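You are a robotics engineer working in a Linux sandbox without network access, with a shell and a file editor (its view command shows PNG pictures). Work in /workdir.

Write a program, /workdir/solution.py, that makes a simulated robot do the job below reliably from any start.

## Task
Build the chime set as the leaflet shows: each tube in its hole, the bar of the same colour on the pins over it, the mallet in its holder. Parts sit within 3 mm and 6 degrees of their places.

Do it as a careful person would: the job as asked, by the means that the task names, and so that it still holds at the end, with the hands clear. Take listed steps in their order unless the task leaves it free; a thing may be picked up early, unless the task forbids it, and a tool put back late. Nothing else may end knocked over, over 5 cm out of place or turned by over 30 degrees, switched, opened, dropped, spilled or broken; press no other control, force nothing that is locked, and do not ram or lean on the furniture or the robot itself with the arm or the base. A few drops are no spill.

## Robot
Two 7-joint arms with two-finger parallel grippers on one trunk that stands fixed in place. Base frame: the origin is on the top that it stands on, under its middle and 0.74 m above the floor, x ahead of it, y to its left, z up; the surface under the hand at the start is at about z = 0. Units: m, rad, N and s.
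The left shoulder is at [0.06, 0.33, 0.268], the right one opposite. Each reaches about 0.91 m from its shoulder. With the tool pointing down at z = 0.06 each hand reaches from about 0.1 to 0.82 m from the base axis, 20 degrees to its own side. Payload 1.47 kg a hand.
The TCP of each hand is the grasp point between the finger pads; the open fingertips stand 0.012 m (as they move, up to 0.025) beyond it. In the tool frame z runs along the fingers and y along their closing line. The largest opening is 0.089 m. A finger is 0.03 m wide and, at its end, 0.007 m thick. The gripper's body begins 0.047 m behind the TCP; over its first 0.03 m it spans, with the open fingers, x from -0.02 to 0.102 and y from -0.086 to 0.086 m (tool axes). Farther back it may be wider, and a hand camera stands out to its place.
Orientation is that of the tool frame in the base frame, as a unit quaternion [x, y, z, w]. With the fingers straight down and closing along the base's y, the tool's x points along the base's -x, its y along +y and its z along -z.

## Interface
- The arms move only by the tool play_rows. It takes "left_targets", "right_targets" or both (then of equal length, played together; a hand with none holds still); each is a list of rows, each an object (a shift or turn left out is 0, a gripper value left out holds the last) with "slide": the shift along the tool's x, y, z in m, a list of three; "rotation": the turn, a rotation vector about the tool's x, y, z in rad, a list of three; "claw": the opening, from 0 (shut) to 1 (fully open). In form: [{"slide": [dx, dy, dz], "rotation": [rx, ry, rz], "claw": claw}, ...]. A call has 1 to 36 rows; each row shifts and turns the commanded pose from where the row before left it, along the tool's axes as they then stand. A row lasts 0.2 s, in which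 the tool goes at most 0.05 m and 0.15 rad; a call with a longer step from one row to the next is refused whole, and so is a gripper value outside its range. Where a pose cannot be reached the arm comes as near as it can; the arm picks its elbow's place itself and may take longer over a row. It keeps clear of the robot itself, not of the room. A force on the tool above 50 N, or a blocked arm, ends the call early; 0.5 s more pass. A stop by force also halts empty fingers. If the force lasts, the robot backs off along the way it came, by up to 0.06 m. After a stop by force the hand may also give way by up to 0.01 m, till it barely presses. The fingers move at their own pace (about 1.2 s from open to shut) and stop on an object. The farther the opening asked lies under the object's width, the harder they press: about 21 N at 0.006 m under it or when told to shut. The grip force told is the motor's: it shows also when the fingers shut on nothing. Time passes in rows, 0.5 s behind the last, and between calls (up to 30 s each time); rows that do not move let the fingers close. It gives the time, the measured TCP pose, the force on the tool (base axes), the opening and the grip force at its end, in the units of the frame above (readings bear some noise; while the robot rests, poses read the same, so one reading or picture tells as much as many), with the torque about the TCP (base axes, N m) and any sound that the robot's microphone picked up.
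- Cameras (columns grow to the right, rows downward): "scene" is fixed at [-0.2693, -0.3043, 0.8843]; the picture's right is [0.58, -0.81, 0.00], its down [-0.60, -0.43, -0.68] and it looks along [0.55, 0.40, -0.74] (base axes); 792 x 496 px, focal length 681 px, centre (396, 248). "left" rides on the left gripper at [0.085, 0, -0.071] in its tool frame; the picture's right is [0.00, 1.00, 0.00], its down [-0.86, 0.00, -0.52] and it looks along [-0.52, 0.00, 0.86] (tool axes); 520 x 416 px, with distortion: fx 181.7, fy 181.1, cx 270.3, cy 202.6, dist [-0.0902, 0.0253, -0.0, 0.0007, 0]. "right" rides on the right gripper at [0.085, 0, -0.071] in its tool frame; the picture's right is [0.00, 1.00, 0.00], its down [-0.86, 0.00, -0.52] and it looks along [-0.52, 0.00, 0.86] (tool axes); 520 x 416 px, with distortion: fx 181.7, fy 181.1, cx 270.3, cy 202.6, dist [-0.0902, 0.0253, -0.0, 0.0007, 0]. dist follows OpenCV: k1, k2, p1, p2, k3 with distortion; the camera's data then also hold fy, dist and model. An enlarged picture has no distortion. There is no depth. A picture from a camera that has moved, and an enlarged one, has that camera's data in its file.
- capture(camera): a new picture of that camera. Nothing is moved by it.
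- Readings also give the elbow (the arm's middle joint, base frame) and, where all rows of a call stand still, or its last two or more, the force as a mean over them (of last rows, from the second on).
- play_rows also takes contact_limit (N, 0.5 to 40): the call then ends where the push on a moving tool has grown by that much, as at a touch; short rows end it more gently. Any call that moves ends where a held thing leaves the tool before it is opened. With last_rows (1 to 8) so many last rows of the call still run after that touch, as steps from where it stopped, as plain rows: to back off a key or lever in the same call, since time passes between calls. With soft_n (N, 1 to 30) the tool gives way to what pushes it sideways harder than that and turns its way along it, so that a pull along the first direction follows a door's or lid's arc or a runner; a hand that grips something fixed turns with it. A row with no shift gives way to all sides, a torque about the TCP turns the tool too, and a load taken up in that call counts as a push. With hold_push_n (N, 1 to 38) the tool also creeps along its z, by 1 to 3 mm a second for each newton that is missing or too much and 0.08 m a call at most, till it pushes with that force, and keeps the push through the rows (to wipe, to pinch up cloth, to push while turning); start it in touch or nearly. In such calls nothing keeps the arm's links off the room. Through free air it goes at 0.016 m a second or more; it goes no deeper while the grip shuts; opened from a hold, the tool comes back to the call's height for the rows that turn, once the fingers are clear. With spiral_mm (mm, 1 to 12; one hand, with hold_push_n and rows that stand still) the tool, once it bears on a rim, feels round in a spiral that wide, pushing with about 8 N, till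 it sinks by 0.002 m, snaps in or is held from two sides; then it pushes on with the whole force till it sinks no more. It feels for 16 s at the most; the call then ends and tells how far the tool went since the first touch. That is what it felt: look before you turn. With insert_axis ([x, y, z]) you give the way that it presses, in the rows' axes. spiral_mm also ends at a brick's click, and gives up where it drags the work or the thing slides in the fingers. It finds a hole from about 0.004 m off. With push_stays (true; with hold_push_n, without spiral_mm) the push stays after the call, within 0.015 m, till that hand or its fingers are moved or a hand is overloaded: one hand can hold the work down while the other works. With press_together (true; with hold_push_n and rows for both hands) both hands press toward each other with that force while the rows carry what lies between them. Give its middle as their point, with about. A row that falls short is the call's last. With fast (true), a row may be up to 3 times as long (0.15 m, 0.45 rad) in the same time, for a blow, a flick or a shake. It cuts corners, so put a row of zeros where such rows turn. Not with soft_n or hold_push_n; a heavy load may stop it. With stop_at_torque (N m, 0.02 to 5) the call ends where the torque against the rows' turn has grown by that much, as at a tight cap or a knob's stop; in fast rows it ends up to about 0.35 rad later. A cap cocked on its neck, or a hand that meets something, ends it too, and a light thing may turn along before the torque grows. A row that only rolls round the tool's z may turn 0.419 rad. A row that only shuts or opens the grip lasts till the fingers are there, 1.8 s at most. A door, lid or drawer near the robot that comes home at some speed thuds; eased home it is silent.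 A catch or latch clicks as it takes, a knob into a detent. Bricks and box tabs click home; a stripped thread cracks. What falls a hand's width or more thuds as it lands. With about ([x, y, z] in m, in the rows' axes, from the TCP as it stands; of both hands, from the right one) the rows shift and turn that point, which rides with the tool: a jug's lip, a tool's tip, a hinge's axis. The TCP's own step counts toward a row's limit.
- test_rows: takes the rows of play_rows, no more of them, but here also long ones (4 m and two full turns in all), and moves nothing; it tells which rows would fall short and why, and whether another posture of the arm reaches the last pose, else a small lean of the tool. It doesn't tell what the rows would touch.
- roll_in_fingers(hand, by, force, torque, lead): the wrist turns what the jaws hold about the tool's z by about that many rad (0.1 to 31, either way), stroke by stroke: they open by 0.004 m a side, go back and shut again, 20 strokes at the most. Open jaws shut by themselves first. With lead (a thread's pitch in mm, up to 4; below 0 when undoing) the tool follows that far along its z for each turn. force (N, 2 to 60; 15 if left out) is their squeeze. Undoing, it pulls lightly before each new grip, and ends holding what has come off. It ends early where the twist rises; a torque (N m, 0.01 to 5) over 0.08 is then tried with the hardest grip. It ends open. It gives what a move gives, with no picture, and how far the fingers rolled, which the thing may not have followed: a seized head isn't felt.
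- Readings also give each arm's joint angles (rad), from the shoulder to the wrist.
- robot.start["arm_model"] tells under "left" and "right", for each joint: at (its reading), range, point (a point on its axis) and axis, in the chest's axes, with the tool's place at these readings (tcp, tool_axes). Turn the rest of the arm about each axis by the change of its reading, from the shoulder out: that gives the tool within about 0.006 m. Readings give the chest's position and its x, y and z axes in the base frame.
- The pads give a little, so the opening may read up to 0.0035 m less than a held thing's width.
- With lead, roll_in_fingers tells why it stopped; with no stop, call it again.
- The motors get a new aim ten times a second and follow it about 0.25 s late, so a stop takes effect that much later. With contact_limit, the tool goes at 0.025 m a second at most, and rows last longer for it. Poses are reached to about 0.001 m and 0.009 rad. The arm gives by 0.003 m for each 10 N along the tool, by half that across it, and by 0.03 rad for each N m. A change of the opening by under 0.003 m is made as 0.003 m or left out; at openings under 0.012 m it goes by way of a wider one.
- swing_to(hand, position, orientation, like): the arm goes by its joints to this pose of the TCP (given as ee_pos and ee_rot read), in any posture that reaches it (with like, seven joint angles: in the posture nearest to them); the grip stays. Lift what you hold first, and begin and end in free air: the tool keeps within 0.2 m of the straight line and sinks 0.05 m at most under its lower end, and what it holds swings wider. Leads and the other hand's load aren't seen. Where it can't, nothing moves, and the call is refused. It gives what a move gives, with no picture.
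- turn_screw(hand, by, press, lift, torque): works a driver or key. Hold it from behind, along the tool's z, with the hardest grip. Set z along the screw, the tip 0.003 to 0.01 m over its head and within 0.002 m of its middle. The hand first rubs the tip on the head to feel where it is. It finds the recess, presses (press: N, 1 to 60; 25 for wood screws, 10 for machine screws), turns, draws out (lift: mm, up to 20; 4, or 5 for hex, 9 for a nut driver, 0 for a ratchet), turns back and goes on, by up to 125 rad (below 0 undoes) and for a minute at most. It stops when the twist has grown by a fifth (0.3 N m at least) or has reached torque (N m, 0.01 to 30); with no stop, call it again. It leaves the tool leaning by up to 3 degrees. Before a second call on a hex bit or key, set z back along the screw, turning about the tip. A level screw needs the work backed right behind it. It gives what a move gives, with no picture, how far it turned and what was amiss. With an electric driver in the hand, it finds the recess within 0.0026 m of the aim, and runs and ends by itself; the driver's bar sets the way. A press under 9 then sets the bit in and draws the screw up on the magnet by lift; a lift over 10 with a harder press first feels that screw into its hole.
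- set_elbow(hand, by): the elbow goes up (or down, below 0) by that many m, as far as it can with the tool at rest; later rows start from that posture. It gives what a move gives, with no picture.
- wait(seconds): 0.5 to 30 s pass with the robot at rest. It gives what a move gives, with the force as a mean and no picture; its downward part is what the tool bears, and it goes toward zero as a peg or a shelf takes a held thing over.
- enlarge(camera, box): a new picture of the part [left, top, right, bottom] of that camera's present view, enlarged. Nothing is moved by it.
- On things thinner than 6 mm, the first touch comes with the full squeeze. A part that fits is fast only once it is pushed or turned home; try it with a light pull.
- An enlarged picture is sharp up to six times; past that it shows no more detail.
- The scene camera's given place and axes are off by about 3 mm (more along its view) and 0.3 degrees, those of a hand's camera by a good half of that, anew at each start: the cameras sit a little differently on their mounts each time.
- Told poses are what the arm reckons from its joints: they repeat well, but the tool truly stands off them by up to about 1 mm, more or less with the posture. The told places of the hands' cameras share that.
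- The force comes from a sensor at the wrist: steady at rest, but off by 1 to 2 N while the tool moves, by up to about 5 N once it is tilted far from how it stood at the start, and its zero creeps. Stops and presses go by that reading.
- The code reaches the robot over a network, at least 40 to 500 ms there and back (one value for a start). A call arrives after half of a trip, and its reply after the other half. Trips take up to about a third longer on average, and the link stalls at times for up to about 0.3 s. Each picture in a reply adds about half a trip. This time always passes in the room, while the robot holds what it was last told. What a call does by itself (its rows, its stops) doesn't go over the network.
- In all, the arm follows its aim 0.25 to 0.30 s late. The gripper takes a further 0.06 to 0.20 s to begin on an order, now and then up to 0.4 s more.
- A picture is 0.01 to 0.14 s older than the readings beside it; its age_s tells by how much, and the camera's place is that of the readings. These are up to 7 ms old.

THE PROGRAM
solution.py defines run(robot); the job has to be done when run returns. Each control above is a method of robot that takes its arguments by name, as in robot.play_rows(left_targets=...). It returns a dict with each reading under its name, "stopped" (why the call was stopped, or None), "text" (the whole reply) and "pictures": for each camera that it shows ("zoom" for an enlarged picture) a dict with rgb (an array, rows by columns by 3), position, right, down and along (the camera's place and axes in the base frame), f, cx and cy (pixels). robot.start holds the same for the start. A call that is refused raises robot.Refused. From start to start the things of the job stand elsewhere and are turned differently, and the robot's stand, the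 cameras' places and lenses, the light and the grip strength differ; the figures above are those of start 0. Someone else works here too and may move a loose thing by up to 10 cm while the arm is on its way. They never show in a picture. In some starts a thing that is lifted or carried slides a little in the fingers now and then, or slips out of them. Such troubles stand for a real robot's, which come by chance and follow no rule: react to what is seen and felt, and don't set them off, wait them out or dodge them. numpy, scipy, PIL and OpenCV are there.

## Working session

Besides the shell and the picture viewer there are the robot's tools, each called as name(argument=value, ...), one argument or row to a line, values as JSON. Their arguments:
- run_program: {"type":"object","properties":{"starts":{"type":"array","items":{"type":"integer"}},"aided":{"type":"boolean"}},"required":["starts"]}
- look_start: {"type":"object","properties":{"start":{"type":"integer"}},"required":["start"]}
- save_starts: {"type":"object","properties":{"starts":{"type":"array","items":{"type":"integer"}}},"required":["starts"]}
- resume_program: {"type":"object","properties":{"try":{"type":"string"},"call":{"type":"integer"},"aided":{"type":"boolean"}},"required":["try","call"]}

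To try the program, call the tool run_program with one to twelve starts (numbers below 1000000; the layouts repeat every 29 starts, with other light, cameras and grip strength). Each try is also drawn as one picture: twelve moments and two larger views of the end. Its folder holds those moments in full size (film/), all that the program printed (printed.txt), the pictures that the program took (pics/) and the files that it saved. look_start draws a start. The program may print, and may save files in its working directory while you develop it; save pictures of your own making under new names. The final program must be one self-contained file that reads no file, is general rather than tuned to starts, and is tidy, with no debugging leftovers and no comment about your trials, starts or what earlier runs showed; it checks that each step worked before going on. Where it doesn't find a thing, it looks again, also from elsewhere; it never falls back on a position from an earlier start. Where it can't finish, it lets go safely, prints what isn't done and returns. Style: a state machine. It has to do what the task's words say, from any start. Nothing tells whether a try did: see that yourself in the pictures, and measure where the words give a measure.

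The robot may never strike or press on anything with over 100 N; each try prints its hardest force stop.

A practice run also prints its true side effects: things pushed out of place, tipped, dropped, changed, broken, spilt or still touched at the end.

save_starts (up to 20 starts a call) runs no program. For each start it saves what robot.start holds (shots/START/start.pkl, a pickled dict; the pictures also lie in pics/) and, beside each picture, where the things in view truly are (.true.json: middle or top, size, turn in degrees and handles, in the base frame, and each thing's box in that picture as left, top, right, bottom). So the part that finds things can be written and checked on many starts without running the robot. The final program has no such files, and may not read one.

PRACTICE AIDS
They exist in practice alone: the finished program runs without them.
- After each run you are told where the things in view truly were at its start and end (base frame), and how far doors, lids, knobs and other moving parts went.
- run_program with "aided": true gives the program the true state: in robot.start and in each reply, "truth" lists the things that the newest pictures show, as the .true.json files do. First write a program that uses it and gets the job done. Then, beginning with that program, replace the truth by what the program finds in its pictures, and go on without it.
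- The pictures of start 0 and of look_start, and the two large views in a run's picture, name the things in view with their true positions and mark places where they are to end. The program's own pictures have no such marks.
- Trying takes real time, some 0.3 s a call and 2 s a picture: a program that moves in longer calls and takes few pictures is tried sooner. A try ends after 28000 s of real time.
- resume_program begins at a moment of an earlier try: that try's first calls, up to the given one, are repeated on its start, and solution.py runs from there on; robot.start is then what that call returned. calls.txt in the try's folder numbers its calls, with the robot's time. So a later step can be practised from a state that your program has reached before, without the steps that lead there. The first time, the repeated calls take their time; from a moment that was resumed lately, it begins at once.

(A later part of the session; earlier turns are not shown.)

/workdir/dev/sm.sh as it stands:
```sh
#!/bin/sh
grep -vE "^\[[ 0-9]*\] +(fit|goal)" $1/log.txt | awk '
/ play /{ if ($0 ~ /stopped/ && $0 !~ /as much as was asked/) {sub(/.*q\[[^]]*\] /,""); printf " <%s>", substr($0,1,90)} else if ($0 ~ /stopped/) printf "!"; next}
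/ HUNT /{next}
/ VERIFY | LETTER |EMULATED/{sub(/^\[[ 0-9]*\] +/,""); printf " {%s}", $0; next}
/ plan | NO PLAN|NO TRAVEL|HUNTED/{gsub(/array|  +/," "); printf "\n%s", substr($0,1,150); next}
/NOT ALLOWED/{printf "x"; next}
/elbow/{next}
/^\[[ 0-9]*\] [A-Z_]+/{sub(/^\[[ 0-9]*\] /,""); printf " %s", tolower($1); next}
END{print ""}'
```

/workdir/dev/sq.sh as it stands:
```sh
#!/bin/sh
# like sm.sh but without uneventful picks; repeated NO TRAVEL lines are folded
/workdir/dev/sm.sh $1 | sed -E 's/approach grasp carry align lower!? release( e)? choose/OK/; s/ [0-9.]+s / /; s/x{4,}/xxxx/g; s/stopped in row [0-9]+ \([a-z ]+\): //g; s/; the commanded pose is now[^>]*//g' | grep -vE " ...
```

run_program(
  starts=[226,227,228,229,230,231,232,233,234,235,236,237],
)

```text
start 226: the program ran to its end; ended at 484 s after 385 calls; force stops 0; side effects: none; picture: runs/036_start226/film.png
truly, at the start (base frame, m): resonator tube middle [0.135, -0.118, 0.038], turned 77.0 degrees; chime bar middle [0.285, 0.407, 0.025], turned -90.0 degrees; resonator tube middle [0.335, -0.07, 0.045], turned -90.0 degrees; chime bar middle [0.285, 0.319, 0.025], turned -90.0 degrees; resonator tube middle [0.256, -0.181, 0.041], turned -166.0 degrees; chime bar middle [0.285, 0.495, 0.025], turned -90.0 degrees; resonator tube middle [0.282, -0.112, 0.036], turned 87.0 degrees; chime bar middle [0.285, 0.363, 0.025], turned -90.0 degrees; resonator tube middle [0.147, -0.023, 0.014], turned 58.0 degrees; chime bar middle [0.285, 0.451, 0.025], turned -90.0 degrees; chime mallet middle [0.34, -0.22, 0.101], turned -90.0 degrees; sliding door middle [0.54, 0.119, 0.301], slid to 0.97 (shut 0.0, open 0.97); chime set leaflet middle [0.456, 0.13, 0.149], turned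 -90.0 degrees; chime frame middle [0.285, 0.127, 0.064], turned -90.0 degrees; chime work board middle [0.285, 0.13, 0.026], turned -90.0 degrees
truly, at the end (base frame, m): resonator tube middle [0.286, 0.228, 0.061], turned 12.0 degrees; chime bar middle [0.285, 0.227, 0.107], turned -90.0 degrees; resonator tube middle [0.285, 0.183, 0.065], turned -139.0 degrees; chime bar middle [0.284, 0.183, 0.107], turned -90.0 degrees; resonator tube middle [0.286, 0.138, 0.069], turned 162.0 degrees; chime bar middle [0.285, 0.138, 0.107], turned -90.0 degrees; resonator tube middle [0.285, 0.092, 0.074], turned 38.0 degrees; chime bar middle [0.285, 0.093, 0.107], turned -90.0 degrees; resonator tube middle [0.286, 0.048, 0.077], turned -122.0 degrees; chime bar middle [0.285, 0.048, 0.107], turned -90.0 degrees; chime mallet middle [0.334, -0.01, 0.146], turned 104.0 degrees; chime frame middle [0.285, 0.127, 0.064], turned -90.0 degrees; sliding door middle [0.54, 0.119, 0.301], slid to 0.97 (shut 0.0, open 0.97); chime set leaflet middle [0.456, 0.13, 0.149], turned -90.0 degrees
truly, parts that move: sliding door slides from 0 (shut) to 970 (open) mm: 970 at the start, 970 to 970 on the way, 970 at the end
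The chime set is built.

start 227: the program ran to its end; ended at 615 s after 447 calls; force stops 0; side effects: none; picture: runs/036_start227/film.png
truly, at the start (base frame, m): resonator tube middle [0.185, -0.18, 0.05], turned -90.0 degrees; chime bar middle [0.235, 0.357, 0.025], turned -90.0 degrees; resonator tube middle [0.254, -0.112, 0.045], turned -16.0 degrees; chime bar middle [0.235, 0.269, 0.025], turned -90.0 degrees; resonator tube middle [0.206, -0.289, 0.041], turned -166.0 degrees; chime bar middle [0.235, 0.445, 0.025], turned -90.0 degrees; resonator tube middle [0.37, -0.273, 0.014], turned -104.0 degrees; chime bar middle [0.235, 0.313, 0.025], turned -90.0 degrees; resonator tube middle [0.137, -0.14, 0.033], turned 170.0 degrees; chime bar middle [0.235, 0.401, 0.025], turned -90.0 degrees; chime mallet middle [0.29, -0.27, 0.101], turned -90.0 degrees; sliding door middle [0.49, 0.069, 0.301], slid to 0.97 (shut 0.0, open 0.97); chime set leaflet middle [0.406, 0.08, 0.149], turned -90.0 degrees; chime frame middle [0.235, 0.077, 0.064], turned -90.0 degrees; chime work board middle [0.235, 0.08, 0.026], turned -90.0 degrees
truly, at the end (base frame, m): resonator tube middle [0.235, 0.178, 0.061], turned -85.0 degrees; chime bar middle [0.235, 0.178, 0.107], turned -90.0 degrees; resonator tube middle [0.235, 0.134, 0.065], turned -64.0 degrees; chime bar middle [0.236, 0.133, 0.107], turned -90.0 degrees; resonator tube middle [0.235, 0.088, 0.069], turned -129.0 degrees; chime bar middle [0.235, 0.088, 0.107], turned -90.0 degrees; resonator tube middle [0.235, 0.043, 0.074], turned 17.0 degrees; chime bar middle [0.235, 0.043, 0.107], turned -90.0 degrees; resonator tube middle [0.235, -0.002, 0.077], turned 113.0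 degrees; chime bar middle [0.235, -0.002, 0.107], turned -90.0 degrees; chime mallet middle [0.285, -0.061, 0.146], turned -105.0 degrees
truly, parts that move: sliding door slides from 0 (shut) to 970 (open) mm: 970 at the start, 970 to 970 on the way, 970 at the end
The chime set is built.

start 228: the program ran to its end; ended at 872 s after 548 calls; force stops 0; side effects: none; picture: runs/036_start228/film.png
truly, at the start (base frame, m): resonator tube middle [0.235, -0.13, 0.05], turned -90.0 degrees; chime bar middle [0.285, 0.407, 0.025], turned -90.0 degrees; resonator tube middle [0.335, -0.07, 0.045], turned -90.0 degrees; chime bar middle [0.285, 0.319, 0.025], turned -90.0 degrees; resonator tube middle [0.156, -0.251, 0.014], turned -92.0 degrees; chime bar middle [0.285, 0.495, 0.025], turned -90.0 degrees; resonator tube middle [0.16, 0.221, 0.014], turned -136.0 degrees; chime bar middle [0.285, 0.363, 0.025], turned -90.0 degrees; resonator tube middle [0.373, -0.166, 0.033], turned -14.0 degrees; chime bar middle [0.285, 0.451, 0.025], turned -90.0 degrees; chime mallet middle [0.34, -0.22, 0.101], turned -90.0 degrees; sliding door middle [0.54, 0.119, 0.301], slid to 0.97 (shut 0.0, open 0.97); chime set leaflet middle [0.456, 0.13, 0.149], turned -90.0 degrees; chime frame middle [0.285, 0.127, 0.064], turned -90.0 degrees; chime work board middle [0.285, 0.13, 0.026], turned -90.0 degrees
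truly, at the end (base frame, m): resonator tube middle [0.286, 0.229, 0.061], turned -127.0 degrees; chime bar middle [0.285, 0.228, 0.107], turned -90.0 degrees; resonator tube middle [0.286, 0.183, 0.065], turned -138.0 degrees; chime bar middle [0.286, 0.183, 0.107], turned -90.0 degrees; resonator tube middle [0.285, 0.138, 0.069], turned -90.0 degrees; chime bar middle [0.285, 0.137, 0.107], turned -90.0 degrees; resonator tube middle [0.286, 0.092, 0.074], turned 172.0 degrees; chime bar middle [0.285, 0.093, 0.107], turned -90.0 degrees; resonator tube middle [0.286, 0.048, 0.077], turned -32.0 degrees; chime bar middle [0.286, 0.048, 0.107], turned -90.0 degrees; chime mallet middle [0.336, -0.01, 0.146], turned -105.0 degrees; chime frame middle [0.285, 0.127, 0.064], turned -90.0 degrees; sliding door middle [0.54, 0.119, 0.301], slid to 0.97 (shut 0.0, open 0.97); chime set leaflet middle [0.456, 0.13, 0.149], turned -90.0 degrees
truly, parts that move: sliding door slides from 0 (shut) to 970 (open) mm: 970 at the start, 970 to 970 on the way, 970 at the end
The chime set is built.

start 229: the program ran to its end; ended at 568 s after 422 calls; force stops 0; side effects: none; picture: runs/036_start229/film.png
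truly, at the start (base frame, m): resonator tube middle [0.103, -0.133, 0.038], turned -138.0 degrees; chime bar middle [0.235, 0.407, 0.025], turned -90.0 degrees; resonator tube middle [0.269, -0.068, 0.045], turned -82.0 degrees; chime bar middle [0.235, 0.319, 0.025], turned -90.0 degrees; resonator tube middle [0.207, -0.303, 0.029], turned -41.0 degrees; chime bar middle [0.235, 0.495, 0.025], turned -90.0 degrees; resonator tube middle [0.12, -0.027, 0.024], turned -54.0 degrees; chime bar middle [0.235, 0.363, 0.025], turned -90.0 degrees; resonator tube middle [0.224, -0.119, 0.033], turned -95.0 degrees; chime bar middle [0.235, 0.451, 0.025], turned -90.0 degrees; chime mallet middle [0.29, -0.22, 0.101], turned -90.0 degrees; sliding door middle [0.49, 0.119, 0.301], slid to 0.97 (shut 0.0, open 0.97); chime set leaflet middle [0.406, 0.13, 0.149], turned -90.0 degrees; chime frame middle [0.235, 0.127, 0.064], turned -90.0 degrees; chime work board middle [0.235, 0.13, 0.026], turned -90.0 degrees
truly, at the end (base frame, m): resonator tube middle [0.235, 0.228, 0.061], turned -171.0 degrees; chime bar middle [0.235, 0.228, 0.107], turned -90.0 degrees; resonator tube middle [0.235, 0.183, 0.065], turned -127.0 degrees; chime bar middle [0.235, 0.183, 0.107], turned -90.0 degrees; resonator tube middle [0.235, 0.137, 0.069], turned -41.0 degrees; chime bar middle [0.235, 0.138, 0.107], turned -90.0 degrees; resonator tube middle [0.236, 0.092, 0.074], turned -74.0 degrees; chime bar middle [0.235, 0.093, 0.107], turned -90.0 degrees; resonator tube middle [0.236, 0.048, 0.077], turned -156.0 degrees; chime bar middle [0.235, 0.048, 0.107], turned -90.0 degrees; chime mallet middle [0.286, -0.012, 0.146], turned -105.0 degrees; sliding door middle [0.49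, 0.119, 0.301], slid to 0.97 (shut 0.0, open 0.97); chime set leaflet middle [0.406, 0.13, 0.149], turned -90.0 degrees; chime frame middle [0.235, 0.127, 0.064], turned -90.0 degrees
truly, parts that move: sliding door slides from 0 (shut) to 970 (open) mm: 970 at the start, 970 to 970 on the way, 970 at the end
The chime set is built.

start 230: the program ran to its end; ended at 708 s after 510 calls; force stops 0; side effects: none; picture: runs/036_start230/film.png
truly, at the start (base frame, m): resonator tube middle [0.142, -0.109, 0.038], turned 24.0 degrees; chime bar middle [0.285, 0.407, 0.025], turned -90.0 degrees; resonator tube middle [0.34, -0.058, 0.045], turned -24.0 degrees; chime bar middle [0.285, 0.319, 0.025], turned -90.0 degrees; resonator tube middle [0.159, -0.246, 0.029], turned -93.0 degrees; chime bar middle [0.285, 0.495, 0.025], turned -90.0 degrees; resonator tube middle [0.42, -0.114, 0.014], turned 97.0 degrees; chime bar middle [0.285, 0.363, 0.025], turned -90.0 degrees; resonator tube middle [0.375, -0.173, 0.033], turned -90.0 degrees; chime bar middle [0.285, 0.451, 0.025], turned -90.0 degrees; chime mallet middle [0.34, -0.22, 0.101], turned -90.0 degrees; sliding door middle [0.54, 0.119, 0.301], slid to 0.97 (shut 0.0, open 0.97); chime set leaflet middle [0.456, 0.13, 0.149], turned -90.0 degrees; chime frame middle [0.285, 0.127, 0.064], turned -90.0 degrees; chime work board middle [0.285, 0.13, 0.026], turned -90.0 degrees
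truly, at the end (base frame, m): resonator tube middle [0.285, 0.228, 0.061], turned -6.0 degrees; chime bar middle [0.285, 0.228, 0.107], turned -90.0 degrees; resonator tube middle [0.286, 0.183, 0.065], turned -103.0 degrees; chime bar middle [0.285, 0.182, 0.107], turned -90.0 degrees; resonator tube middle [0.284, 0.138, 0.069], turned -129.0 degrees; chime bar middle [0.285, 0.137, 0.107], turned -90.0 degrees; resonator tube middle [0.285, 0.093, 0.074], turned 8.0 degrees; chime bar middle [0.285, 0.094, 0.107], turned -90.0 degrees; resonator tube middle [0.285, 0.048, 0.077], turned -108.0 degrees; chime bar middle [0.286, 0.048, 0.107], turned -90.0 degrees; chime mallet middle [0.335, -0.012, 0.146], turned 47.0 degrees; chime frame middle [0.285, 0.127, 0.064], turned -90.0 degrees; sliding door middle [0.54, 0.119, 0.301], slid to 0.97 (shut 0.0, open 0.97); chime set leaflet middle [0.457, 0.131, 0.149], turned -90.0 degrees
truly, parts that move: sliding door slides from 0 (shut) to 970 (open) mm: 970 at the start, 970 to 970 on the way, 970 at the end
The chime set is built.

start 231: the program ran to its end; ended at 411 s after 323 calls; force stops 0; side effects: none; picture: runs/036_start231/film.png
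truly, at the start (base frame, m): resonator tube middle [0.204, -0.058, 0.05], turned -73.0 degrees; chime bar middle [0.285, 0.457, 0.025], turned -90.0 degrees; resonator tube middle [0.36, -0.021, 0.045], turned 89.0 degrees; chime bar middle [0.285, 0.369, 0.025], turned -90.0 degrees; resonator tube middle [0.188, -0.151, 0.041], turned 28.0 degrees; chime bar middle [0.285, 0.545, 0.025], turned -90.0 degrees; resonator tube middle [0.433, -0.202, 0.014], turned -100.0 degrees; chime bar middle [0.285, 0.413, 0.025], turned -90.0 degrees; resonator tube middle [0.371, -0.117, 0.033], turned -59.0 degrees; chime bar middle [0.285, 0.501, 0.025], turned -90.0 degrees; chime mallet middle [0.34, -0.17, 0.101], turned -90.0 degrees; sliding door middle [0.54, 0.169, 0.301], slid to 0.97 (shut 0.0, open 0.97); chime set leaflet middle [0.456, 0.18, 0.149], turned -90.0 degrees; chime frame middle [0.285, 0.177, 0.064], turned -90.0 degrees; chime work board middle [0.285, 0.18, 0.026], turned -90.0 degrees
truly, at the end (base frame, m): resonator tube middle [0.286, 0.278, 0.061], turned -133.0 degrees; chime bar middle [0.285, 0.277, 0.107], turned -90.0 degrees; resonator tube middle [0.285, 0.232, 0.065], turned 31.0 degrees; chime bar middle [0.285, 0.232, 0.107], turned -90.0 degrees; resonator tube middle [0.286, 0.189, 0.069], turned 9.0 degrees; chime bar middle [0.286, 0.188, 0.107], turned -90.0 degrees; resonator tube middle [0.285, 0.142, 0.074], turned -153.0 degrees; chime bar middle [0.285, 0.142, 0.107], turned -90.0 degrees; resonator tube middle [0.286, 0.098, 0.077], turned 34.0 degrees; chime bar middle [0.285, 0.097, 0.107], turned -90.0 degrees; chime mallet middle [0.335, 0.038, 0.146], turned -120.0 degrees; chime frame middle [0.285, 0.177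, 0.064], turned -90.0 degrees; sliding door middle [0.54, 0.169, 0.301], slid to 0.97 (shut 0.0, open 0.97); chime set leaflet middle [0.456, 0.18, 0.149], turned -90.0 degrees; chime work board middle [0.285, 0.18, 0.026], turned -90.0 degrees
truly, parts that move: sliding door slides from 0 (shut) to 970 (open) mm: 970 at the start, 970 to 970 on the way, 970 at the end
The chime set is built.

start 232: the program ran to its end; ended at 435 s after 321 calls; force stops 0; side effects: none; picture: runs/036_start232/film.png
truly, at the start (base frame, m): resonator tube middle [0.208, -0.071, 0.05], turned 141.0 degrees; chime bar middle [0.285, 0.457, 0.025], turned -90.0 degrees; resonator tube middle [0.352, -0.027, 0.045], turned -29.0 degrees; chime bar middle [0.285, 0.369, 0.025], turned -90.0 degrees; resonator tube middle [0.279, -0.126, 0.041], turned -46.0 degrees; chime bar middle [0.285, 0.545, 0.025], turned -90.0 degrees; resonator tube middle [0.168, -0.013, 0.024], turned -28.0 degrees; chime bar middle [0.285, 0.413, 0.025], turned -90.0 degrees; resonator tube middle [0.419, -0.12, 0.014], turned 78.0 degrees; chime bar middle [0.285, 0.501, 0.025], turned -90.0 degrees; chime mallet middle [0.34, -0.17, 0.101], turned -90.0 degrees; sliding door middle [0.54, 0.169, 0.301], slid to 0.97 (shut 0.0, open 0.97); chime set leaflet middle [0.456, 0.18, 0.149], turned -90.0 degrees; chime frame middle [0.285, 0.177, 0.064], turned -90.0 degrees; chime work board middle [0.285, 0.18, 0.026], turned -90.0 degrees
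truly, at the end (base frame, m): resonator tube middle [0.285, 0.278, 0.061], turned 75.0 degrees; chime bar middle [0.285, 0.278, 0.107], turned -90.0 degrees; resonator tube middle [0.285, 0.232, 0.065], turned -88.0 degrees; chime bar middle [0.285, 0.232, 0.107], turned -90.0 degrees; resonator tube middle [0.285, 0.189, 0.069], turned -28.0 degrees; chime bar middle [0.286, 0.188, 0.107], turned -90.0 degrees; resonator tube middle [0.286, 0.143, 0.074], turned -108.0 degrees; chime bar middle [0.286, 0.143, 0.107], turned -90.0 degrees; resonator tube middle [0.286, 0.098, 0.077], turned 12.0 degrees; chime bar middle [0.285, 0.098, 0.107], turned -90.0 degrees; chime mallet middle [0.335, 0.04, 0.146], turned -120.0 degrees; chime frame middle [0.285, 0.177, 0.064], turned -90.0 degrees; sliding door middle [0.54, 0.169, 0.301], slid to 0.97 (shut 0.0, open 0.97); chime set leaflet middle [0.456, 0.18, 0.149], turned -90.0 degrees; chime work board middle [0.285, 0.18, 0.026], turned -90.0 degrees
truly, parts that move: sliding door slides from 0 (shut) to 970 (open) mm: 970 at the start, 970 to 970 on the way, 970 at the end
The chime set is built.

start 233: the program ran to its end; ended at 349 s after 284 calls; force stops 0; side effects: none; picture: runs/036_start233/film.png
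truly, at the start (base frame, m): resonator tube middle [0.17, -0.12, 0.05], turned -152.0 degrees; chime bar middle [0.235, 0.407, 0.025], turned -90.0 degrees; resonator tube middle [0.285, -0.07, 0.045], turned -90.0 degrees; chime bar middle [0.235, 0.319, 0.025], turned -90.0 degrees; resonator tube middle [0.15, -0.238, 0.041], turned 135.0 degrees; chime bar middle [0.235, 0.495, 0.025], turned -90.0 degrees; resonator tube middle [0.324, -0.126, 0.036], turned -127.0 degrees; chime bar middle [0.235, 0.363, 0.025], turned -90.0 degrees; resonator tube middle [0.233, -0.121, 0.033], turned -88.0 degrees; chime bar middle [0.235, 0.451, 0.025], turned -90.0 degrees; chime mallet middle [0.29, -0.22, 0.101], turned -90.0 degrees; sliding door middle [0.49, 0.119, 0.301], slid to 0.97 (shut 0.0, open 0.97); chime set leaflet middle [0.406, 0.13, 0.149], turned -90.0 degrees; chime frame middle [0.235, 0.127, 0.064], turned -90.0 degrees; chime work board middle [0.235, 0.13, 0.026], turned -90.0 degrees
truly, at the end (base frame, m): resonator tube middle [0.235, 0.229, 0.061], turned -171.0 degrees; chime bar middle [0.235, 0.228, 0.107], turned -90.0 degrees; resonator tube middle [0.235, 0.183, 0.065], turned -139.0 degrees; chime bar middle [0.235, 0.183, 0.107], turned -90.0 degrees; resonator tube middle [0.235, 0.138, 0.069], turned 151.0 degrees; chime bar middle [0.236, 0.137, 0.107], turned -90.0 degrees; resonator tube middle [0.235, 0.093, 0.074], turned -65.0 degrees; chime bar middle [0.235, 0.093, 0.107], turned -90.0 degrees; resonator tube middle [0.235, 0.049, 0.077], turned -134.0 degrees; chime bar middle [0.235, 0.048, 0.107], turned -90.0 degrees; chime mallet middle [0.285, -0.011, 0.146], turned -120.0 degrees; sliding door middle [0.49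, 0.119, 0.301], slid to 0.97 (shut 0.0, open 0.97); chime set leaflet middle [0.406, 0.13, 0.149], turned -90.0 degrees; chime frame middle [0.235, 0.127, 0.064], turned -90.0 degrees
truly, parts that move: sliding door slides from 0 (shut) to 970 (open) mm: 970 at the start, 970 to 970 on the way, 970 at the end
The chime set is built.

start 234: the program ran to its end; ended at 586 s after 372 calls; force stops 0; side effects: none; picture: runs/036_start234/film.png
truly, at the start (base frame, m): resonator tube middle [0.149, -0.1, 0.05], turned -90.0 degrees; chime bar middle [0.235, 0.407, 0.025], turned -90.0 degrees; resonator tube middle [0.285, -0.07, 0.045], turned -90.0 degrees; chime bar middle [0.235, 0.319, 0.025], turned -90.0 degrees; resonator tube middle [0.12, -0.23, 0.029], turned 123.0 degrees; chime bar middle [0.235, 0.495, 0.025], turned -90.0 degrees; resonator tube middle [0.238, -0.055, 0.036], turned -174.0 degrees; chime bar middle [0.235, 0.363, 0.025], turned -90.0 degrees; resonator tube middle [0.087, -0.03, 0.014], turned 83.0 degrees; chime bar middle [0.235, 0.451, 0.025], turned -90.0 degrees; chime mallet middle [0.29, -0.22, 0.101], turned -90.0 degrees; sliding door middle [0.49, 0.119, 0.301], slid to 0.97 (shut 0.0, open 0.97); chime set leaflet middle [0.406, 0.13, 0.149], turned -90.0 degrees; chime frame middle [0.235, 0.127, 0.064], turned -90.0 degrees; chime work board middle [0.235, 0.13, 0.026], turned -90.0 degrees
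truly, at the end (base frame, m): resonator tube middle [0.235, 0.228, 0.061], turned -122.0 degrees; chime bar middle [0.235, 0.228, 0.107], turned -90.0 degrees; resonator tube middle [0.236, 0.184, 0.065], turned -134.0 degrees; chime bar middle [0.235, 0.183, 0.107], turned -90.0 degrees; resonator tube middle [0.236, 0.138, 0.069], turned 88.0 degrees; chime bar middle [0.235, 0.138, 0.107], turned -90.0 degrees; resonator tube middle [0.236, 0.094, 0.074], turned -179.0 degrees; chime bar middle [0.235, 0.093, 0.107], turned -90.0 degrees; resonator tube middle [0.236, 0.048, 0.077], turned -92.0 degrees; chime bar middle [0.236, 0.048, 0.107], turned -90.0 degrees; chime mallet middle [0.285, -0.011, 0.146], turned -120.0 degrees; sliding door middle [0.49, 0.119, 0.301], slid to 0.97 (shut 0.0, open 0.97); chime set leaflet middle [0.406, 0.13, 0.149], turned -90.0 degrees; chime frame middle [0.235, 0.127, 0.064], turned -90.0 degrees
truly, parts that move: sliding door slides from 0 (shut) to 970 (open) mm: 970 at the start, 970 to 970 on the way, 970 at the end
The chime set is built.

start 235: the program ran to its end; ended at 670 s after 491 calls; force stops 1, the hardest at 64 N; side effects: none; picture: runs/036_start235/film.png
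truly, at the start (base frame, m): resonator tube middle [0.136, -0.131, 0.05], turned 110.0 degrees; chime bar middle [0.235, 0.407, 0.025], turned -90.0 degrees; resonator tube middle [0.299, -0.093, 0.045], turned 150.0 degrees; chime bar middle [0.235, 0.319, 0.025], turned -90.0 degrees; resonator tube middle [0.241, -0.256, 0.041], turned -131.0 degrees; chime bar middle [0.235, 0.495, 0.025], turned -90.0 degrees; resonator tube middle [0.206, -0.124, 0.036], turned 41.0 degrees; chime bar middle [0.235, 0.363, 0.025], turned -90.0 degrees; resonator tube middle [0.144, -0.074, 0.033], turned -156.0 degrees; chime bar middle [0.235, 0.451, 0.025], turned -90.0 degrees; chime mallet middle [0.29, -0.22, 0.101], turned -90.0 degrees; sliding door middle [0.49, 0.119, 0.301], slid to 0.97 (shut 0.0, open 0.97); chime set leaflet middle [0.406, 0.13, 0.149], turned -90.0 degrees; chime frame middle [0.235, 0.127, 0.064], turned -90.0 degrees; chime work board middle [0.235, 0.13, 0.026], turned -90.0 degrees
truly, at the end (base frame, m): resonator tube middle [0.236, 0.228, 0.061], turned 83.0 degrees; chime bar middle [0.235, 0.228, 0.107], turned -90.0 degrees; resonator tube middle [0.236, 0.184, 0.065], turned 103.0 degrees; chime bar middle [0.235, 0.182, 0.107], turned -90.0 degrees; resonator tube middle [0.235, 0.138, 0.069], turned -147.0 degrees; chime bar middle [0.235, 0.137, 0.107], turned -90.0 degrees; resonator tube middle [0.236, 0.093, 0.074], turned -5.0 degrees; chime bar middle [0.235, 0.093, 0.107], turned -90.0 degrees; resonator tube middle [0.235, 0.047, 0.077], turned 130.0 degrees; chime bar middle [0.235, 0.047, 0.107], turned -90.0 degrees; chime mallet middle [0.285, -0.01, 0.146], turned -105.0 degrees; cd case middle [0.282, 0.824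, 0.513], turned -90.0 degrees; cd case middle [0.277, 0.836, 0.513], turned -90.0 degrees; sliding door middle [0.49, 0.119, 0.301], slid to 0.97 (shut 0.0, open 0.97); chime frame middle [0.235, 0.127, 0.064], turned -90.0 degrees
truly, parts that move: sliding door slides from 0 (shut) to 970 (open) mm: 970 at the start, 970 to 970 on the way, 970 at the end
The chime set is built.

start 236: the program ran to its end; ended at 606 s after 487 calls; force stops 0; side effects: none; picture: runs/036_start236/film.png
truly, at the start (base frame, m): resonator tube middle [0.235, -0.08, 0.05], turned -90.0 degrees; chime bar middle [0.285, 0.457, 0.025], turned -90.0 degrees; resonator tube middle [0.303, -0.018, 0.045], turned -111.0 degrees; chime bar middle [0.285, 0.369, 0.025], turned -90.0 degrees; resonator tube middle [0.299, -0.231, 0.029], turned -125.0 degrees; chime bar middle [0.285, 0.545, 0.025], turned -90.0 degrees; resonator tube middle [0.159, 0.12, 0.014], turned -104.0 degrees; chime bar middle [0.285, 0.413, 0.025], turned -90.0 degrees; resonator tube middle [0.147, -0.056, 0.014], turned 88.0 degrees; chime bar middle [0.285, 0.501, 0.025], turned -90.0 degrees; chime mallet middle [0.34, -0.17, 0.101], turned -90.0 degrees; sliding door middle [0.54, 0.169, 0.301], slid to 0.97 (shut 0.0, open 0.97); chime set leaflet middle [0.456, 0.18, 0.149], turned -90.0 degrees; chime frame middle [0.285, 0.177, 0.064], turned -90.0 degrees; chime work board middle [0.285, 0.18, 0.026], turned -90.0 degrees
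truly, at the end (base frame, m): resonator tube middle [0.284, 0.278, 0.061], turned -136.0 degrees; chime bar middle [0.285, 0.278, 0.107], turned -90.0 degrees; resonator tube middle [0.286, 0.234, 0.065], turned -155.0 degrees; chime bar middle [0.285, 0.233, 0.107], turned -90.0 degrees; resonator tube middle [0.285, 0.188, 0.069], turned -109.0 degrees; chime bar middle [0.285, 0.188, 0.107], turned -90.0 degrees; resonator tube middle [0.285, 0.144, 0.074], turned 76.0 degrees; chime bar middle [0.285, 0.143, 0.107], turned -90.0 degrees; resonator tube middle [0.285, 0.098, 0.077], turned 161.0 degrees; chime bar middle [0.285, 0.098, 0.107], turned -90.0 degrees; chime mallet middle [0.334, 0.039, 0.146], turned -115.0 degrees; chime frame middle [0.285, 0.177, 0.064], turned -90.0 degrees; sliding door middle [0.54, 0.169, 0.301], slid to 0.97 (shut 0.0, open 0.97); chime set leaflet middle [0.456, 0.18, 0.149], turned -90.0 degrees; chime work board middle [0.285, 0.18, 0.026], turned -90.0 degrees
truly, parts that move: sliding door slides from 0 (shut) to 970 (open) mm: 970 at the start, 970 to 970 on the way, 970 at the end
The chime set is built.

start 237: the program ran to its end; ended at 376 s after 278 calls; force stops 0; side effects: none; picture: runs/036_start237/film.png
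truly, at the start (base frame, m): resonator tube middle [0.139, -0.104, 0.038], turned 75.0 degrees; chime bar middle [0.285, 0.407, 0.025], turned -90.0 degrees; resonator tube middle [0.362, -0.065, 0.045], turned -175.0 degrees; chime bar middle [0.285, 0.319, 0.025], turned -90.0 degrees; resonator tube middle [0.278, -0.213, 0.041], turned 111.0 degrees; chime bar middle [0.285, 0.495, 0.025], turned -90.0 degrees; resonator tube middle [0.194, -0.084, 0.036], turned 146.0 degrees; chime bar middle [0.285, 0.363, 0.025], turned -90.0 degrees; resonator tube middle [0.351, -0.136, 0.033], turned -112.0 degrees; chime bar middle [0.285, 0.451, 0.025], turned -90.0 degrees; chime mallet middle [0.34, -0.22, 0.101], turned -90.0 degrees; sliding door middle [0.54, 0.119, 0.301], slid to 0.97 (shut 0.0, open 0.97); chime set leaflet middle [0.456, 0.13, 0.149], turned -90.0 degrees; chime frame middle [0.285, 0.127, 0.064], turned -90.0 degrees; chime work board middle [0.285, 0.13, 0.026], turned -90.0 degrees
truly, at the end (base frame, m): resonator tube middle [0.286, 0.228, 0.061], turned -16.0 degrees; chime bar middle [0.285, 0.228, 0.107], turned -90.0 degrees; resonator tube middle [0.286, 0.183, 0.065], turned 124.0 degrees; chime bar middle [0.285, 0.182, 0.107], turned -90.0 degrees; resonator tube middle [0.286, 0.138, 0.069], turned 93.0 degrees; chime bar middle [0.285, 0.138, 0.107], turned -90.0 degrees; resonator tube middle [0.285, 0.093, 0.074], turned 85.0 degrees; chime bar middle [0.285, 0.093, 0.107], turned -90.0 degrees; resonator tube middle [0.285, 0.048, 0.077], turned -127.0 degrees; chime bar middle [0.286, 0.048, 0.107], turned -90.0 degrees; chime mallet middle [0.336, -0.011, 0.146], turned -105.0 degrees; chime frame middle [0.285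, 0.127, 0.064], turned -90.0 degrees; sliding door middle [0.54, 0.119, 0.301], slid to 0.97 (shut 0.0, open 0.97); chime set leaflet middle [0.456, 0.13, 0.149], turned -90.0 degrees
truly, parts that move: sliding door slides from 0 (shut) to 970 (open) mm: 970 at the start, 970 to 970 on the way, 970 at the end
The chime set is built.
```

```bash
cd /workdir && dev/sq.sh runs/036_start235 | grep -v "no easy plan" | cut -c1-220
```

```text
 find_frame survey choose
[ 174 126] plan red tube right seat at[ 129.2 -135.5 86. ] [-105 0 0] w30/42 c0.0 m12 approach choose
[ 400 291] plan yellow bar left seat at[233.9 494.3 44.7] [-180 0 0] w26/38 c0.0 m12 approach grasp carry <the held thing left the tool> recover {VERIFY v58 n4 yellow bar q0.87 141}
[ 477 340] HUNTED yellow bar [ -3.5 282.7 27.6] z[ 0.1 -0.2 57.3] yaw10.8 [] [] choose
[ 478 340] plan yellow bar left seat at[228.4 418.6 45.2] [-169 0 0] w26/38 c0.0 m12 approach grasp carry align {LETTER yellow bar 0.06} carry put_aside carry set_down! recover {VERIFY v68 n4 yellow bar q0.93 141}
[ 572 412] HUNTED yellow bar [ -70.4 -267.6 15.8] z[-0. 0.1 57.3] yaw0.1 [] [] choose
[ 573 412] plan yellow bar right seat at[ 99.5 -132.3 33.5] [-180 0 0] w26/38 c3.2 m12 approach grasp carry put_aside carry set_down! recover {VERIFY v77 n4 yellow bar q0.87 1}
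[ 658 485] HUNTED yellow bar [ -71.7 -267.9 15.8] z[-0.5 5.3 57.1] yaw179.7 [] [] choose
[ 659 485] plan yellow bar right seat at[ 98.2 -130.5 32.8] [180 1 5] w26/38 c3.8 m12 approach grasp carry align {LETTER yellow bar 0.03} carry align hand_over <the force on the tool passed its limit at 64 N (the reading
[ 694 526] NO TRAVEL left [267.5 483.4 316.3] [-88 -2 -6] [-0.4 -0.7 -0.1 2.3 -0.1 1.6 1.1] -> [280. 478. 340.] [-90 0 0] carry align hand_over!
[ 712 542] NO TRAVEL left [269.6 482.3 318.2] [-88 -2 -5] [-0.4 -0.7 -0.1 2.3 -0.1 1.6 1.1] -> [280. 478. 340.] [-90 0 0] carry align hand_over!
[ 735 557] NO TRAVEL left [271.7 483. 319.3] [-88 -2 -5] [-0.4 -0.7 -0.2 2.3 -0.1 1.6 1.1] -> [280. 478. 340.] [-90 0 0] carry align hand_over!
[ 758 573] NO TRAVEL left [269.8 482. 321.7] [-88 -2 -4] [-0.3 -0.7 -0.2 2.3 -0.1 1.6 1.1] -> [280. 478. 340.] [-90 0 0] carry align hand_over! carry align hand_over carry align lower release choose
[ 835 631] plan mallet right seat at[ 289.1 -222.3 186.2] [-165 0 0] w24/36 c0.0 m12 approach grasp carry align lower nestle release choose check finish
```

```bash
cd /workdir && cat src/f_job.py
```

```text
# ---------------------------------------------------------------- the job

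# Places to look from: the arm, the tool's place in the bench's axes, and its yaw in degrees.
LOOKOUTS = (("right", (-10, -230, 330), 180), ("left", (-10, 270, 330), 180), ("right", (-10, -20, 330), 180),
            ("right", (-10, -380, 330), 180), ("left", (-10, 130, 300), 90), ("right", (-10, -170, 300), -90),
            ("right", (0, -150, 300), 90), ("left", (-10, 400, 300), 135))
# Places to look at one spot from: the tool's x in the bench's axes, its y from the spot, and its yaw.
ROUND = ((-50, 50, -90), (-10, 110, 180), (-10, -110, 180), (-50, -50, 90))
STILL = (1.5, 1.5, 0.5, 0.05, 0.05, 0.2)
MOST_TRIES, MOST_ENTRIES = 12, 22


def surroundings(thing, at, margin):
    """Points that span the thing at a pose, with a margin."""
    spheres = balls(placed(at, thing.body), 6)
    return (spheres[:, None, :3] + grid(1, 1, 1, 1) * (spheres[:, 3:, None] + margin)).reshape(-1, 3)


class Job:
    """The state machine: each state is a method that returns the next state."""

    def __init__(self, robot):
        self.robot, self.bay = robot, Bay()
        self.arms = {side: Arm(robot, side) for side in ("left", "right")}
        self.arm = self.part = self.grip = self.route = self.kind = self.goal = self.probe = None
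        self.entries = self.checks = 0

    def run(self):
        state = self.find_frame
        while state:
            state = state()

    # ------------------------------------------------------------ moving and looking

    def cross(self, arm, goal):
        """Takes an empty hand to a pose by a free way."""
        if alike(arm.tool, goal, 0.05, 5):
            return True
        routes = self.bay.routes(arm, arm.joints, arm.tool, goal, hand_balls(round(arm.gap)))
        for route, _ in itertools.islice(routes, 6):
            if arm.allows(route):
                return not arm.move(route)
        return False

    def travel(self, arm, goal):
        """Crosses to a pose; an arm that is too wound up for that first swings back to its parking posture."""
        if not self.cross(arm, goal):
            return self.unwind(arm) and self.cross(arm, goal)
        arm.raise_elbow()
        return True

    def unwind(self, arm):
        if np.abs(arm.joints - PARKED_JOINTS).max() < 0.3:
            return False
        any(self.cross(arm, shifted(arm.tool, rise * Z)) for rise in (150, 100, 50) if arm.tool[2, 3] + rise < 400)
        return any(arm.swing(self.bay.unwinding(arm)) and distance(arm.tool, arm.parking) < 60 for _ in range(4))

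    def other(self, arm):
        return next(other for other in self.arms.values() if other is not arm)

    def make_way(self, arm):
        return self.travel(self.other(arm), self.other(arm).parking)

    def allows(self, arm, waypoints):
        return self.make_way(arm) and arm.allows(waypoints)

    def visit(self, arm, place, yaw):
        """Takes a hand to a place given in the bench's axes."""
        self.make_way(arm)
        return self.travel(arm, self.bay.bench.pose @ tool_pose(place, np.radians(yaw)))

    def locate(self, arm, part, guess, least=FOUND):
        """Looks closely for a part near a guess, and notes its pose if it is there."""
        view = arm.look(surroundings(part, guess, 20))
        if view is None:
            return False
        others = self.bay.solids(part) + STAND
        match = recognise([view], part, [(guess, grid(2, 16, 16))], RESTING, others)
        if match.quality < SURE:
            loose = recognise([view], part, [(guess, grid(3, 12, 12, 12))], LOOSE, others)
            if loose.quality > match.quality + 0.1 and loose.pose[2, 3] > guess[2, 3] - 2:
                match = loose
        if match.quality > least:
            part.pose = match.pose
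        return match.quality > least

    def scan(self, arm, parts):
        """Looks for missing parts from where the hand is: first in a wide picture, then closely."""
        bay, centre = self.bay, arm.tool[:3, 3] * (1, 1, 0)
        wide = arm.look(centre + grid(250, 250, 250))
        for part in parts:
            if part.tries and self.locate(arm, part, bay.seat(part), SURE):
                continue
            if part is bay.mallet and self.locate(arm, part, bay.bench.pose @ pose(Bench.stand + part.length * Z)):
                continue
            for guess in bay.candidates(wide, part, centre, 300):
                match = bay.identify([arm.look(surroundings(part, guess, 20)) or wide], part, apply(guess, part.mark))
                if match.quality > FOUND:
                    part.pose = match.pose
                    break

    def search(self, parts, near):
        """Goes from lookout to lookout, the nearest first, until the parts are found."""
        near = apply(inverse(self.bay.bench.pose), near)
        for part in parts:
            part.pose = None
        lookouts = sorted(LOOKOUTS, key=lambda lookout: abs(lookout[1][1] - near[1]) + 2 * (180 - abs(lookout[2])))
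        for side, place, yaw in lookouts:
            missing = [part for part in parts if part.pose is None]
            if missing and self.visit(self.arms[side], place, yaw):
                self.scan(self.arms[side], missing)

    def encircle(self, spot, points):
        """Pictures of the points from four sides of a spot."""
        arm = min(self.arms.values(), key=lambda arm: abs(spot[1] - arm.shoulder[1]) + 200 * arm.parked())
        y, views = np.clip(apply(inverse(self.bay.bench.pose), spot)[1], -400, 350), []
        for x, aside, yaw in ROUND[::1 if tool_angles(arm.tool)[0] < 0 else -1]:
            if self.visit(arm, (x, y + aside, 300), yaw):
                views.append(arm.look(points, 1 / 3))
        return list(filter(None, views))

    def hunt(self, part, near):
        """Looks for a part in any pose, near a place first; gives the loose parts that turn out to have moved too."""
        bay, part.pose = self.bay, None
        stretches = sorted(apply(bay.bench.pose, grid(300, 0, 300)), key=lambda spot: abs(spot[1] - near[1]))
        for spot in (near * (1, 1, 0), *stretches):
            wide = self.encircle(spot, spot + grid(250, 250, 250))
            for guess in bay.loose_candidates(wide, part, spot) if len(wide) > 1 else ():
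                close = self.encircle(guess[:3, 3], surroundings(part, guess, 20))
                match = bay.verify(close, part, guess) if len(close) > 1 else NO_MATCH
                if match.quality > CONFIRMED:
                    part.pose = match.pose
                    return bay.disturbed(wide, part)
        return []

    def calibrate(self, arm):
        """Looks at the level frame with the hand turned three ways, which gives its pose and the camera's bias."""
        frame = self.bay.frame
        slopes, values = [np.diag([0.02, 0.02, 1, 0.05, 0.05, 0.05, 50, 50, 50])], [np.zeros(9)]
        for yaw in (90, 135, 180):
            if not self.visit(arm, (0, 0, 200), arm.sign * yaw):
                continue
            view = arm.look(apply(frame.pose, grid(75, 75, 75)))
            match = recognise([view], frame, [(frame.pose, grid(2, 16, 16))], (10, 10, 10, 2, 2, 2), [])
            if match.quality > FOUND:
                centre = match.pose[:3, 3]
                lever = np.cross(np.eye(3), centre - view.eye)
                slopes += [np.hstack([np.diag([1, 1, 0]), -view.axes, lever @ view.axes]),
                           200 * np.hstack([np.diag([0, 0, 1]), np.zeros((3, 3)), -view.axes])]
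                values += [centre - frame.pose[:3, 3], 200 * turn_vector(match.pose[:3, :3] @ frame.pose[:3, :3].T)]
        change = np.linalg.lstsq(np.vstack(slopes), np.concatenate(values), rcond=None)[0]
        frame.pose = pose(frame.pose[:3, 3] + change[:3] * (1, 1, 0), turn(change[2] * Z) @ frame.pose[:3, :3])
        arm.bias = arm.bias + change[3:]
        return len(values) >= 5

    def holds(self):
        return self.arm.holds(self.grip.width)

    def inspect(self, with_frame):
        """Measures how the part sits in the hand and, in the same picture, where the frame is; gives the picture."""
        arm, part, bay = self.arm, self.part, self.bay
        guess, axes = arm.tool @ self.grip.held, arm.tool[:3, :3]
        points = surroundings(part, guess, 8)
        if with_frame:
            points = np.vstack([points, apply(bay.seat(part), part.foot + part.travel * Z) + grid(25, 25, 25)])
        view, others = arm.look(points), bay.solids(part)
        spread = (4, 1, 4, 5 if isinstance(part, Mallet) or abs(axes[2, 1]) > 0.1 else 1.5, 6, 1.5)
        match = recognise([view], part, [(guess, grid(1, 4, 1, 4) @ axes.T)], spread, others, axes)
        if match.quality < SURE:
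            pinch = apply(arm.tool, (0, 0, fingertip(arm.gap) - 8))
            trials = [(pose(pinch, turn(angle * axes[:, 1])) @ pose(-pinch) @ guess, grid(2, 20, 0, 20) @ axes.T)
                      for angle in np.radians(np.arange(-40, 41, 4))]
            slid = recognise([view], part, trials, spread, others, axes)
            match = slid if slid.quality > match.quality + 0.1 else match
        if match.quality < 0.5:
            return None
        part.pose = match.pose
        self.grip = self.grip._replace(held=inverse(arm.tool) @ part.pose)
        if with_frame:
            match = fit([view], bay.frame, bay.frame.pose, STILL, 2.5, [s for p in bay.parts for s in p.solids(1)])
            if match.quality > FOUND:
                bay.move_frame(match.pose)
        return view

    def close_in(self, arm, grip):
        """Goes into a grip and shuts the fingers; draws back again unless they then hold the part."""
        arm.move([backed(grip.tool, 30)], step=15)
        touched = any(arm.move([backed(grip.tool, back)], step=5, contact_limit=6) for back in (3, 0))
        if not touched and not arm.set_gap(0) and arm.holds(grip.width):
            return True
        arm.set_gap(grip.opening)
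        arm.move([backed(grip.tool, HOVER)], step=12)
        return False

    # ------------------------------------------------------------ states

    def find_frame(self):
        """Draws the hands back from the wall and looks for the frame and the leaflet behind it."""
        bay, left = self.bay, self.arms["left"]
        for arm in self.arms.values():
            arm.move([tool_pose((280, arm.tool[1, 3], 360))], gap=44)
        places = [(pose(cell + (280, 120, DECK_TOP)), grid(3, 45, 45)) for cell in grid(90, 90, 180)]
        for y in (left.tool[1, 3], 200, -50):
            lookout = tool_pose((280, y, 360))
            if not left.allows([lookout]) or left.move([lookout]):
                continue
            views = [arm.look(grid(500, 500, 500) + 500 * X) for arm in self.arms.values()]
            views.append(View(self.robot.capture(camera="scene")["pictures"]["scene"]))
            for view in views:
                match = recognise([view], bay.frame, places, (10, 10, 1, 0.1, 0.1, 3), [])
                if match.quality > SURE and match.seen > 100:
                    level = turn(turn_vector(match.pose[:3, :3])[2] * Z)
                    bay.bench.pose = pose(match.pose[:3, 3] * (1, 1, 0), level)
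                    bay.frame.pose = shifted(bay.bench.pose, DECK_TOP * Z)
                    behind = bay.bench.pose @ Bench.leaflet
                    trials = [(behind @ pose((0, 0, 0), turn(yaw * Z)), grid(3, 15, 90)) for yaw in (-0.04, 0, 0.04)]
                    match = best_of(recognise([view], bay.leaflet, trials, (5, 10, 1, 0.3, 0.3, 1), bay.frame.solids(8))
                                    for view in views)
                    bay.leaflet.pose = match.pose if match.quality > 0.5 else behind
                    return self.survey
        print("The frame was not found; nothing was built.")
        return None

    def survey(self):
        bay = self.bay
        for side, parts, y in (("left", bay.bars, 270), ("right", [bay.mallet, *bay.tubes], -230)):
            self.calibrate(self.arms[side])
            bay.bench.pose = shifted(bay.frame.pose, -DECK_TOP * Z)
            self.search(parts, apply(bay.bench.pose, y * Y))
        return self.choose

    def choose(self):
        """Takes up the next part of the leaflet's present step for which there is a way."""
        bay = self.bay
        tubes = [tube for tube in bay.tubes if not bay.seated(tube)]
        bars = [bar for bar, tube in zip(bay.bars, bay.tubes) if not bay.seated(bar) and tube not in tubes]
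        for step in (tubes, bars, [] if bay.seated(bay.mallet) else [bay.mallet]):
            step = [part for part in step if part.tries < MOST_TRIES]
            known = [part for part in step if part.pose is not None]
            plan = bay.next_plan(list(self.arms.values()), known, self.allows)
            if plan:
                self.part, self.arm, self.grip, self.route, self.kind = plan
                self.part.tries += 1
                return self.approach
            if step:
                part = min(step, key=lambda part: part.tries)
                part.tries += 3
                self.hunt(part, (part if part in known else bay.frame).pose[:3, 3])
                return self.choose
        return self.check

    def approach(self):
        """Goes to just above the part and looks at it again."""
        arm, part, planned = self.arm, self.part, self.part.pose
        if arm.move(self.route, 15 + 2 * self.grip.margin, self.grip.opening):
            return self.recover
        if self.kind == PUSH:
            return self.push
        if not self.locate(arm, part, planned):
            part.snags += (self.grip.tool,)
            return self.recover
        tool = part.pose @ inverse(self.grip.held)
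        way = between([backed(tool, HOVER), tool], 6, 1)
        if strayed(part, planned, part.pose) > 8 or self.bay.room(hand_balls(self.grip.opening), way, part).min() < 0.3:
            return self.choose
        self.grip = self.grip._replace(tool=tool)
        return self.grasp

    def push(self):
        """Shifts a bar along itself with a fingertip."""
        arm, tool = self.arm, self.grip.tool
        self.part.snags += (tool,)
        arm.move([backed(tool, 14)], step=10)
        if not arm.move([tool], step=2, contact_limit=4):
            arm.move([shifted(tool, self.bay.stroke)], step=3, contact_limit=8)
        arm.move([backed(arm.tool, HOVER)], step=10)
        return self.recover

    def grasp(self):
        arm, tool = self.arm, self.grip.tool
        if not self.close_in(arm, self.grip):
            self.part.snags += (tool,)
            return self.recover
        arm.move(self.bay.lift(self.part, tool), step=10)
        self.entries = 0
        return self.carry if self.holds() else self.recover

    def carry(self):
        """Takes the part to above its goal."""
        arm, part, bay = self.arm, self.part, self.bay
        grip = self.grip._replace(tool=arm.tool)
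        part.pose = arm.tool @ grip.held
        goals = bay.goals(arm, part, self.kind, grip)
        for goal, route in itertools.islice(bay.carries(arm, arm.joints, arm.tool, part, grip, goals, 3), 15):
            if arm.allows(route + [goal.tool]):
                self.goal = goal
                arm.move(route + [shifted(route[-1], (goal.kind == SEAT) * part.sidestep * Y)], 11 + 2 * grip.margin)
                return self.recover if not self.holds() else self.set_down if goal.kind == ASIDE else self.align
        return self.set_down if self.kind == ASIDE else self.put_aside

    def align(self):
        """Corrects the goal for the way the part sits in the hand; after two misses it aims round in a spiral."""
        arm, part, bay, goal = self.arm, self.part, self.bay, self.goal
        self.entries += 1
        if self.entries > MOST_ENTRIES:
            return self.put_aside
        seating, held = goal.kind == SEAT, self.grip.held
        target = inverse(bay.frame.pose) @ goal.tool @ held
        beside = shifted(goal.tool, goal.rise * Z + seating * part.sidestep * Y)
        if distance(arm.tool, beside) > 3:
            arm.move([beside], step=15)
        if not self.holds():
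            return self.recover
        view = self.inspect(seating)
        if view is None and goal.kind in (SEAT, HAND_OVER):
            self.entries += 4
            return self.align
        if goal.kind == HAND_OVER:
            return self.hand_over
        if seating and isinstance(part, Bar) and lettering(view, part) < 0.3:
            self.kind, self.grip = HAND_OVER, self.grip._replace(held=self.grip.held @ Bar.over)
            return self.carry
        if strayed(part, held, self.grip.held) > 5 or not alike(held, self.grip.held, 0.15):
            return self.carry
        self.goal = goal._replace(tool=bay.frame.pose @ target @ inverse(self.grip.held))
        self.probe = 0.75 * np.sqrt(max(self.entries - 2, 0)) * heading(2.4 * self.entries)
        return self.lower

    def hand_over(self):
        """Passes a bar that is held face down to the other hand, which takes it from the side of its letter."""
        giver, taker = self.arm, self.other(self.arm)
        for grip, route in itertools.islice(self.bay.takeovers(giver, taker, self.part), 12):
            if route and taker.allows(route + [grip.tool]):
                if not taker.move(route, gap=grip.opening) and self.close_in(taker, grip):
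                    giver.set_gap(self.grip.opening)
                    giver.move([backed(giver.aim, HOVER)], step=12)
                    self.arm, self.grip, self.kind, self.entries = taker, grip, SEAT, 0
                break
        else:
            self.kind, self.grip = STAND_UP, self.grip._replace(held=self.grip.held @ Bar.over)
        self.make_way(self.arm)
        self.arm.set_gap(0)
        return self.carry if self.holds() else self.recover

    def lower(self):
        """Closes in on the mouth by the arm's readings, then feels the part down to its goal."""
        arm, part, (kind, tool, rise, _) = self.arm, self.part, self.goal
        tool, mouth = shifted(tool, self.probe), rise - HEADROOM
        arm.move([shifted(tool, (mouth + 10) * Z)], step=10)
        stopped = any(arm.move([shifted(tool, (mouth + height) * Z)], step=3, contact_limit=6) for height in (5, 2))
        unloaded = arm.force[2]
        if not stopped:
            heights = [*np.arange(mouth + 1, mouth - 5, -1), *np.arange(mouth - 6, 3, -4)] if mouth else []
            heights += [3, 2, 1, 0, -1] if mouth else [1, 0, -1, -2]
            arm.play([shifted(tool, height * Z) for height in heights], contact_limit=7)
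        if not self.holds():
            return self.recover
        above = arm.tool[2, 3] - tool[2, 3]
        on_pins = isinstance(part, Bar) and kind == SEAT
        if above < 4 and (not on_pins or not self.inspect(False) or self.bay.seated(part, part.travel - mouth + 2)):
            for _ in range(3):
                if arm.force[2] - unloaded > 1.2:
                    arm.move([shifted(arm.aim, Z)])
            part.pose = tool @ self.grip.held
            if kind == SEAT:
                part.pose[2, 3] = self.bay.seat(part)[2, 3]
            return self.nestle if part is self.bay.mallet else self.release
        arm.move([shifted(arm.tool, (rise - above) * Z)], step=8)
        return self.align

    def nestle(self):
        """Leans the mallet on one side of its hole with its foot on that same side, where it stays nearly upright."""
        arm, side = self.arm, self.bay.frame.pose[:3, :3] @ unit(Y - X)
        ball = (arm.aim @ self.grip.held)[:3, 3]
        place = self.part.pose[:3, 3] * (1, 1, 0) + 2.8 * side + (ball[2] + 0.5) * Z
        arm.move([pose(place, turn(0.017 * np.cross(side, Z))) @ pose(-ball) @ arm.aim], step=1)
        return self.release

    def release(self):
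        """Lets go, draws back and looks where the part has come to rest."""
        arm, part = self.arm, self.part
        between_collars = isinstance(part, Tube) and self.goal.kind == SEAT
        for play in (4.5,) if between_collars else (2.5, RELEASE_PLAY):
            arm.set_gap(self.grip.width + play)
        arm.move([backed(arm.aim, HOVER)], step=15)
        arm.raise_elbow()
        return self.choose if self.locate(arm, part, part.pose) else self.recover

    def put_aside(self):
        """Gives up seating the part in this grip."""
        self.kind = ASIDE
        return self.carry

    def set_down(self):
        """Lowers the part as it is held till it touches something, and lets go."""
        arm = self.arm
        arm.move([shifted(arm.tool, -arm.tool[2, 3] * Z)], step=2, contact_limit=4)
        arm.set_gap(self.grip.width + RELEASE_PLAY)
        arm.move([backed(arm.tool, HOVER)], step=12)
        return self.recover

    def recover(self):
        """The part is not where it was thought to be: looks for it, and for whatever it has shifted."""
        near, lost = self.arm.tool[:3, 3], [self.part]
        self.part.pose = None
        if self.arm.gap < 20:
            self.arm.set_gap(30)
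        for part in lost:
            lost += [other for other in self.hunt(part, near) if other not in lost]
        return self.choose

    def check(self):
        """Looks the finished set over once more, and takes up again whatever is out of place."""
        bay, arm = self.bay, self.arm or self.arms["right"]
        self.checks += 1
        if self.checks < 4 and self.visit(arm, (-10, -50, 310), 180):
            for part in (*bay.bars, bay.mallet):
                if bay.seated(part) and not (self.locate(arm, part, part.pose) and bay.seated(part)):
                    self.part = part
                    return self.recover
        return self.finish

    def finish(self):
        for arm in self.arms.values():
            self.travel(arm, arm.parking)
        undone = [part.name for part in self.bay.parts if not self.bay.seated(part)]
        print("Not in place: " + ", ".join(undone) + "." if undone else "The chime set is built.")


def run(robot):
    Job(robot).run()
```

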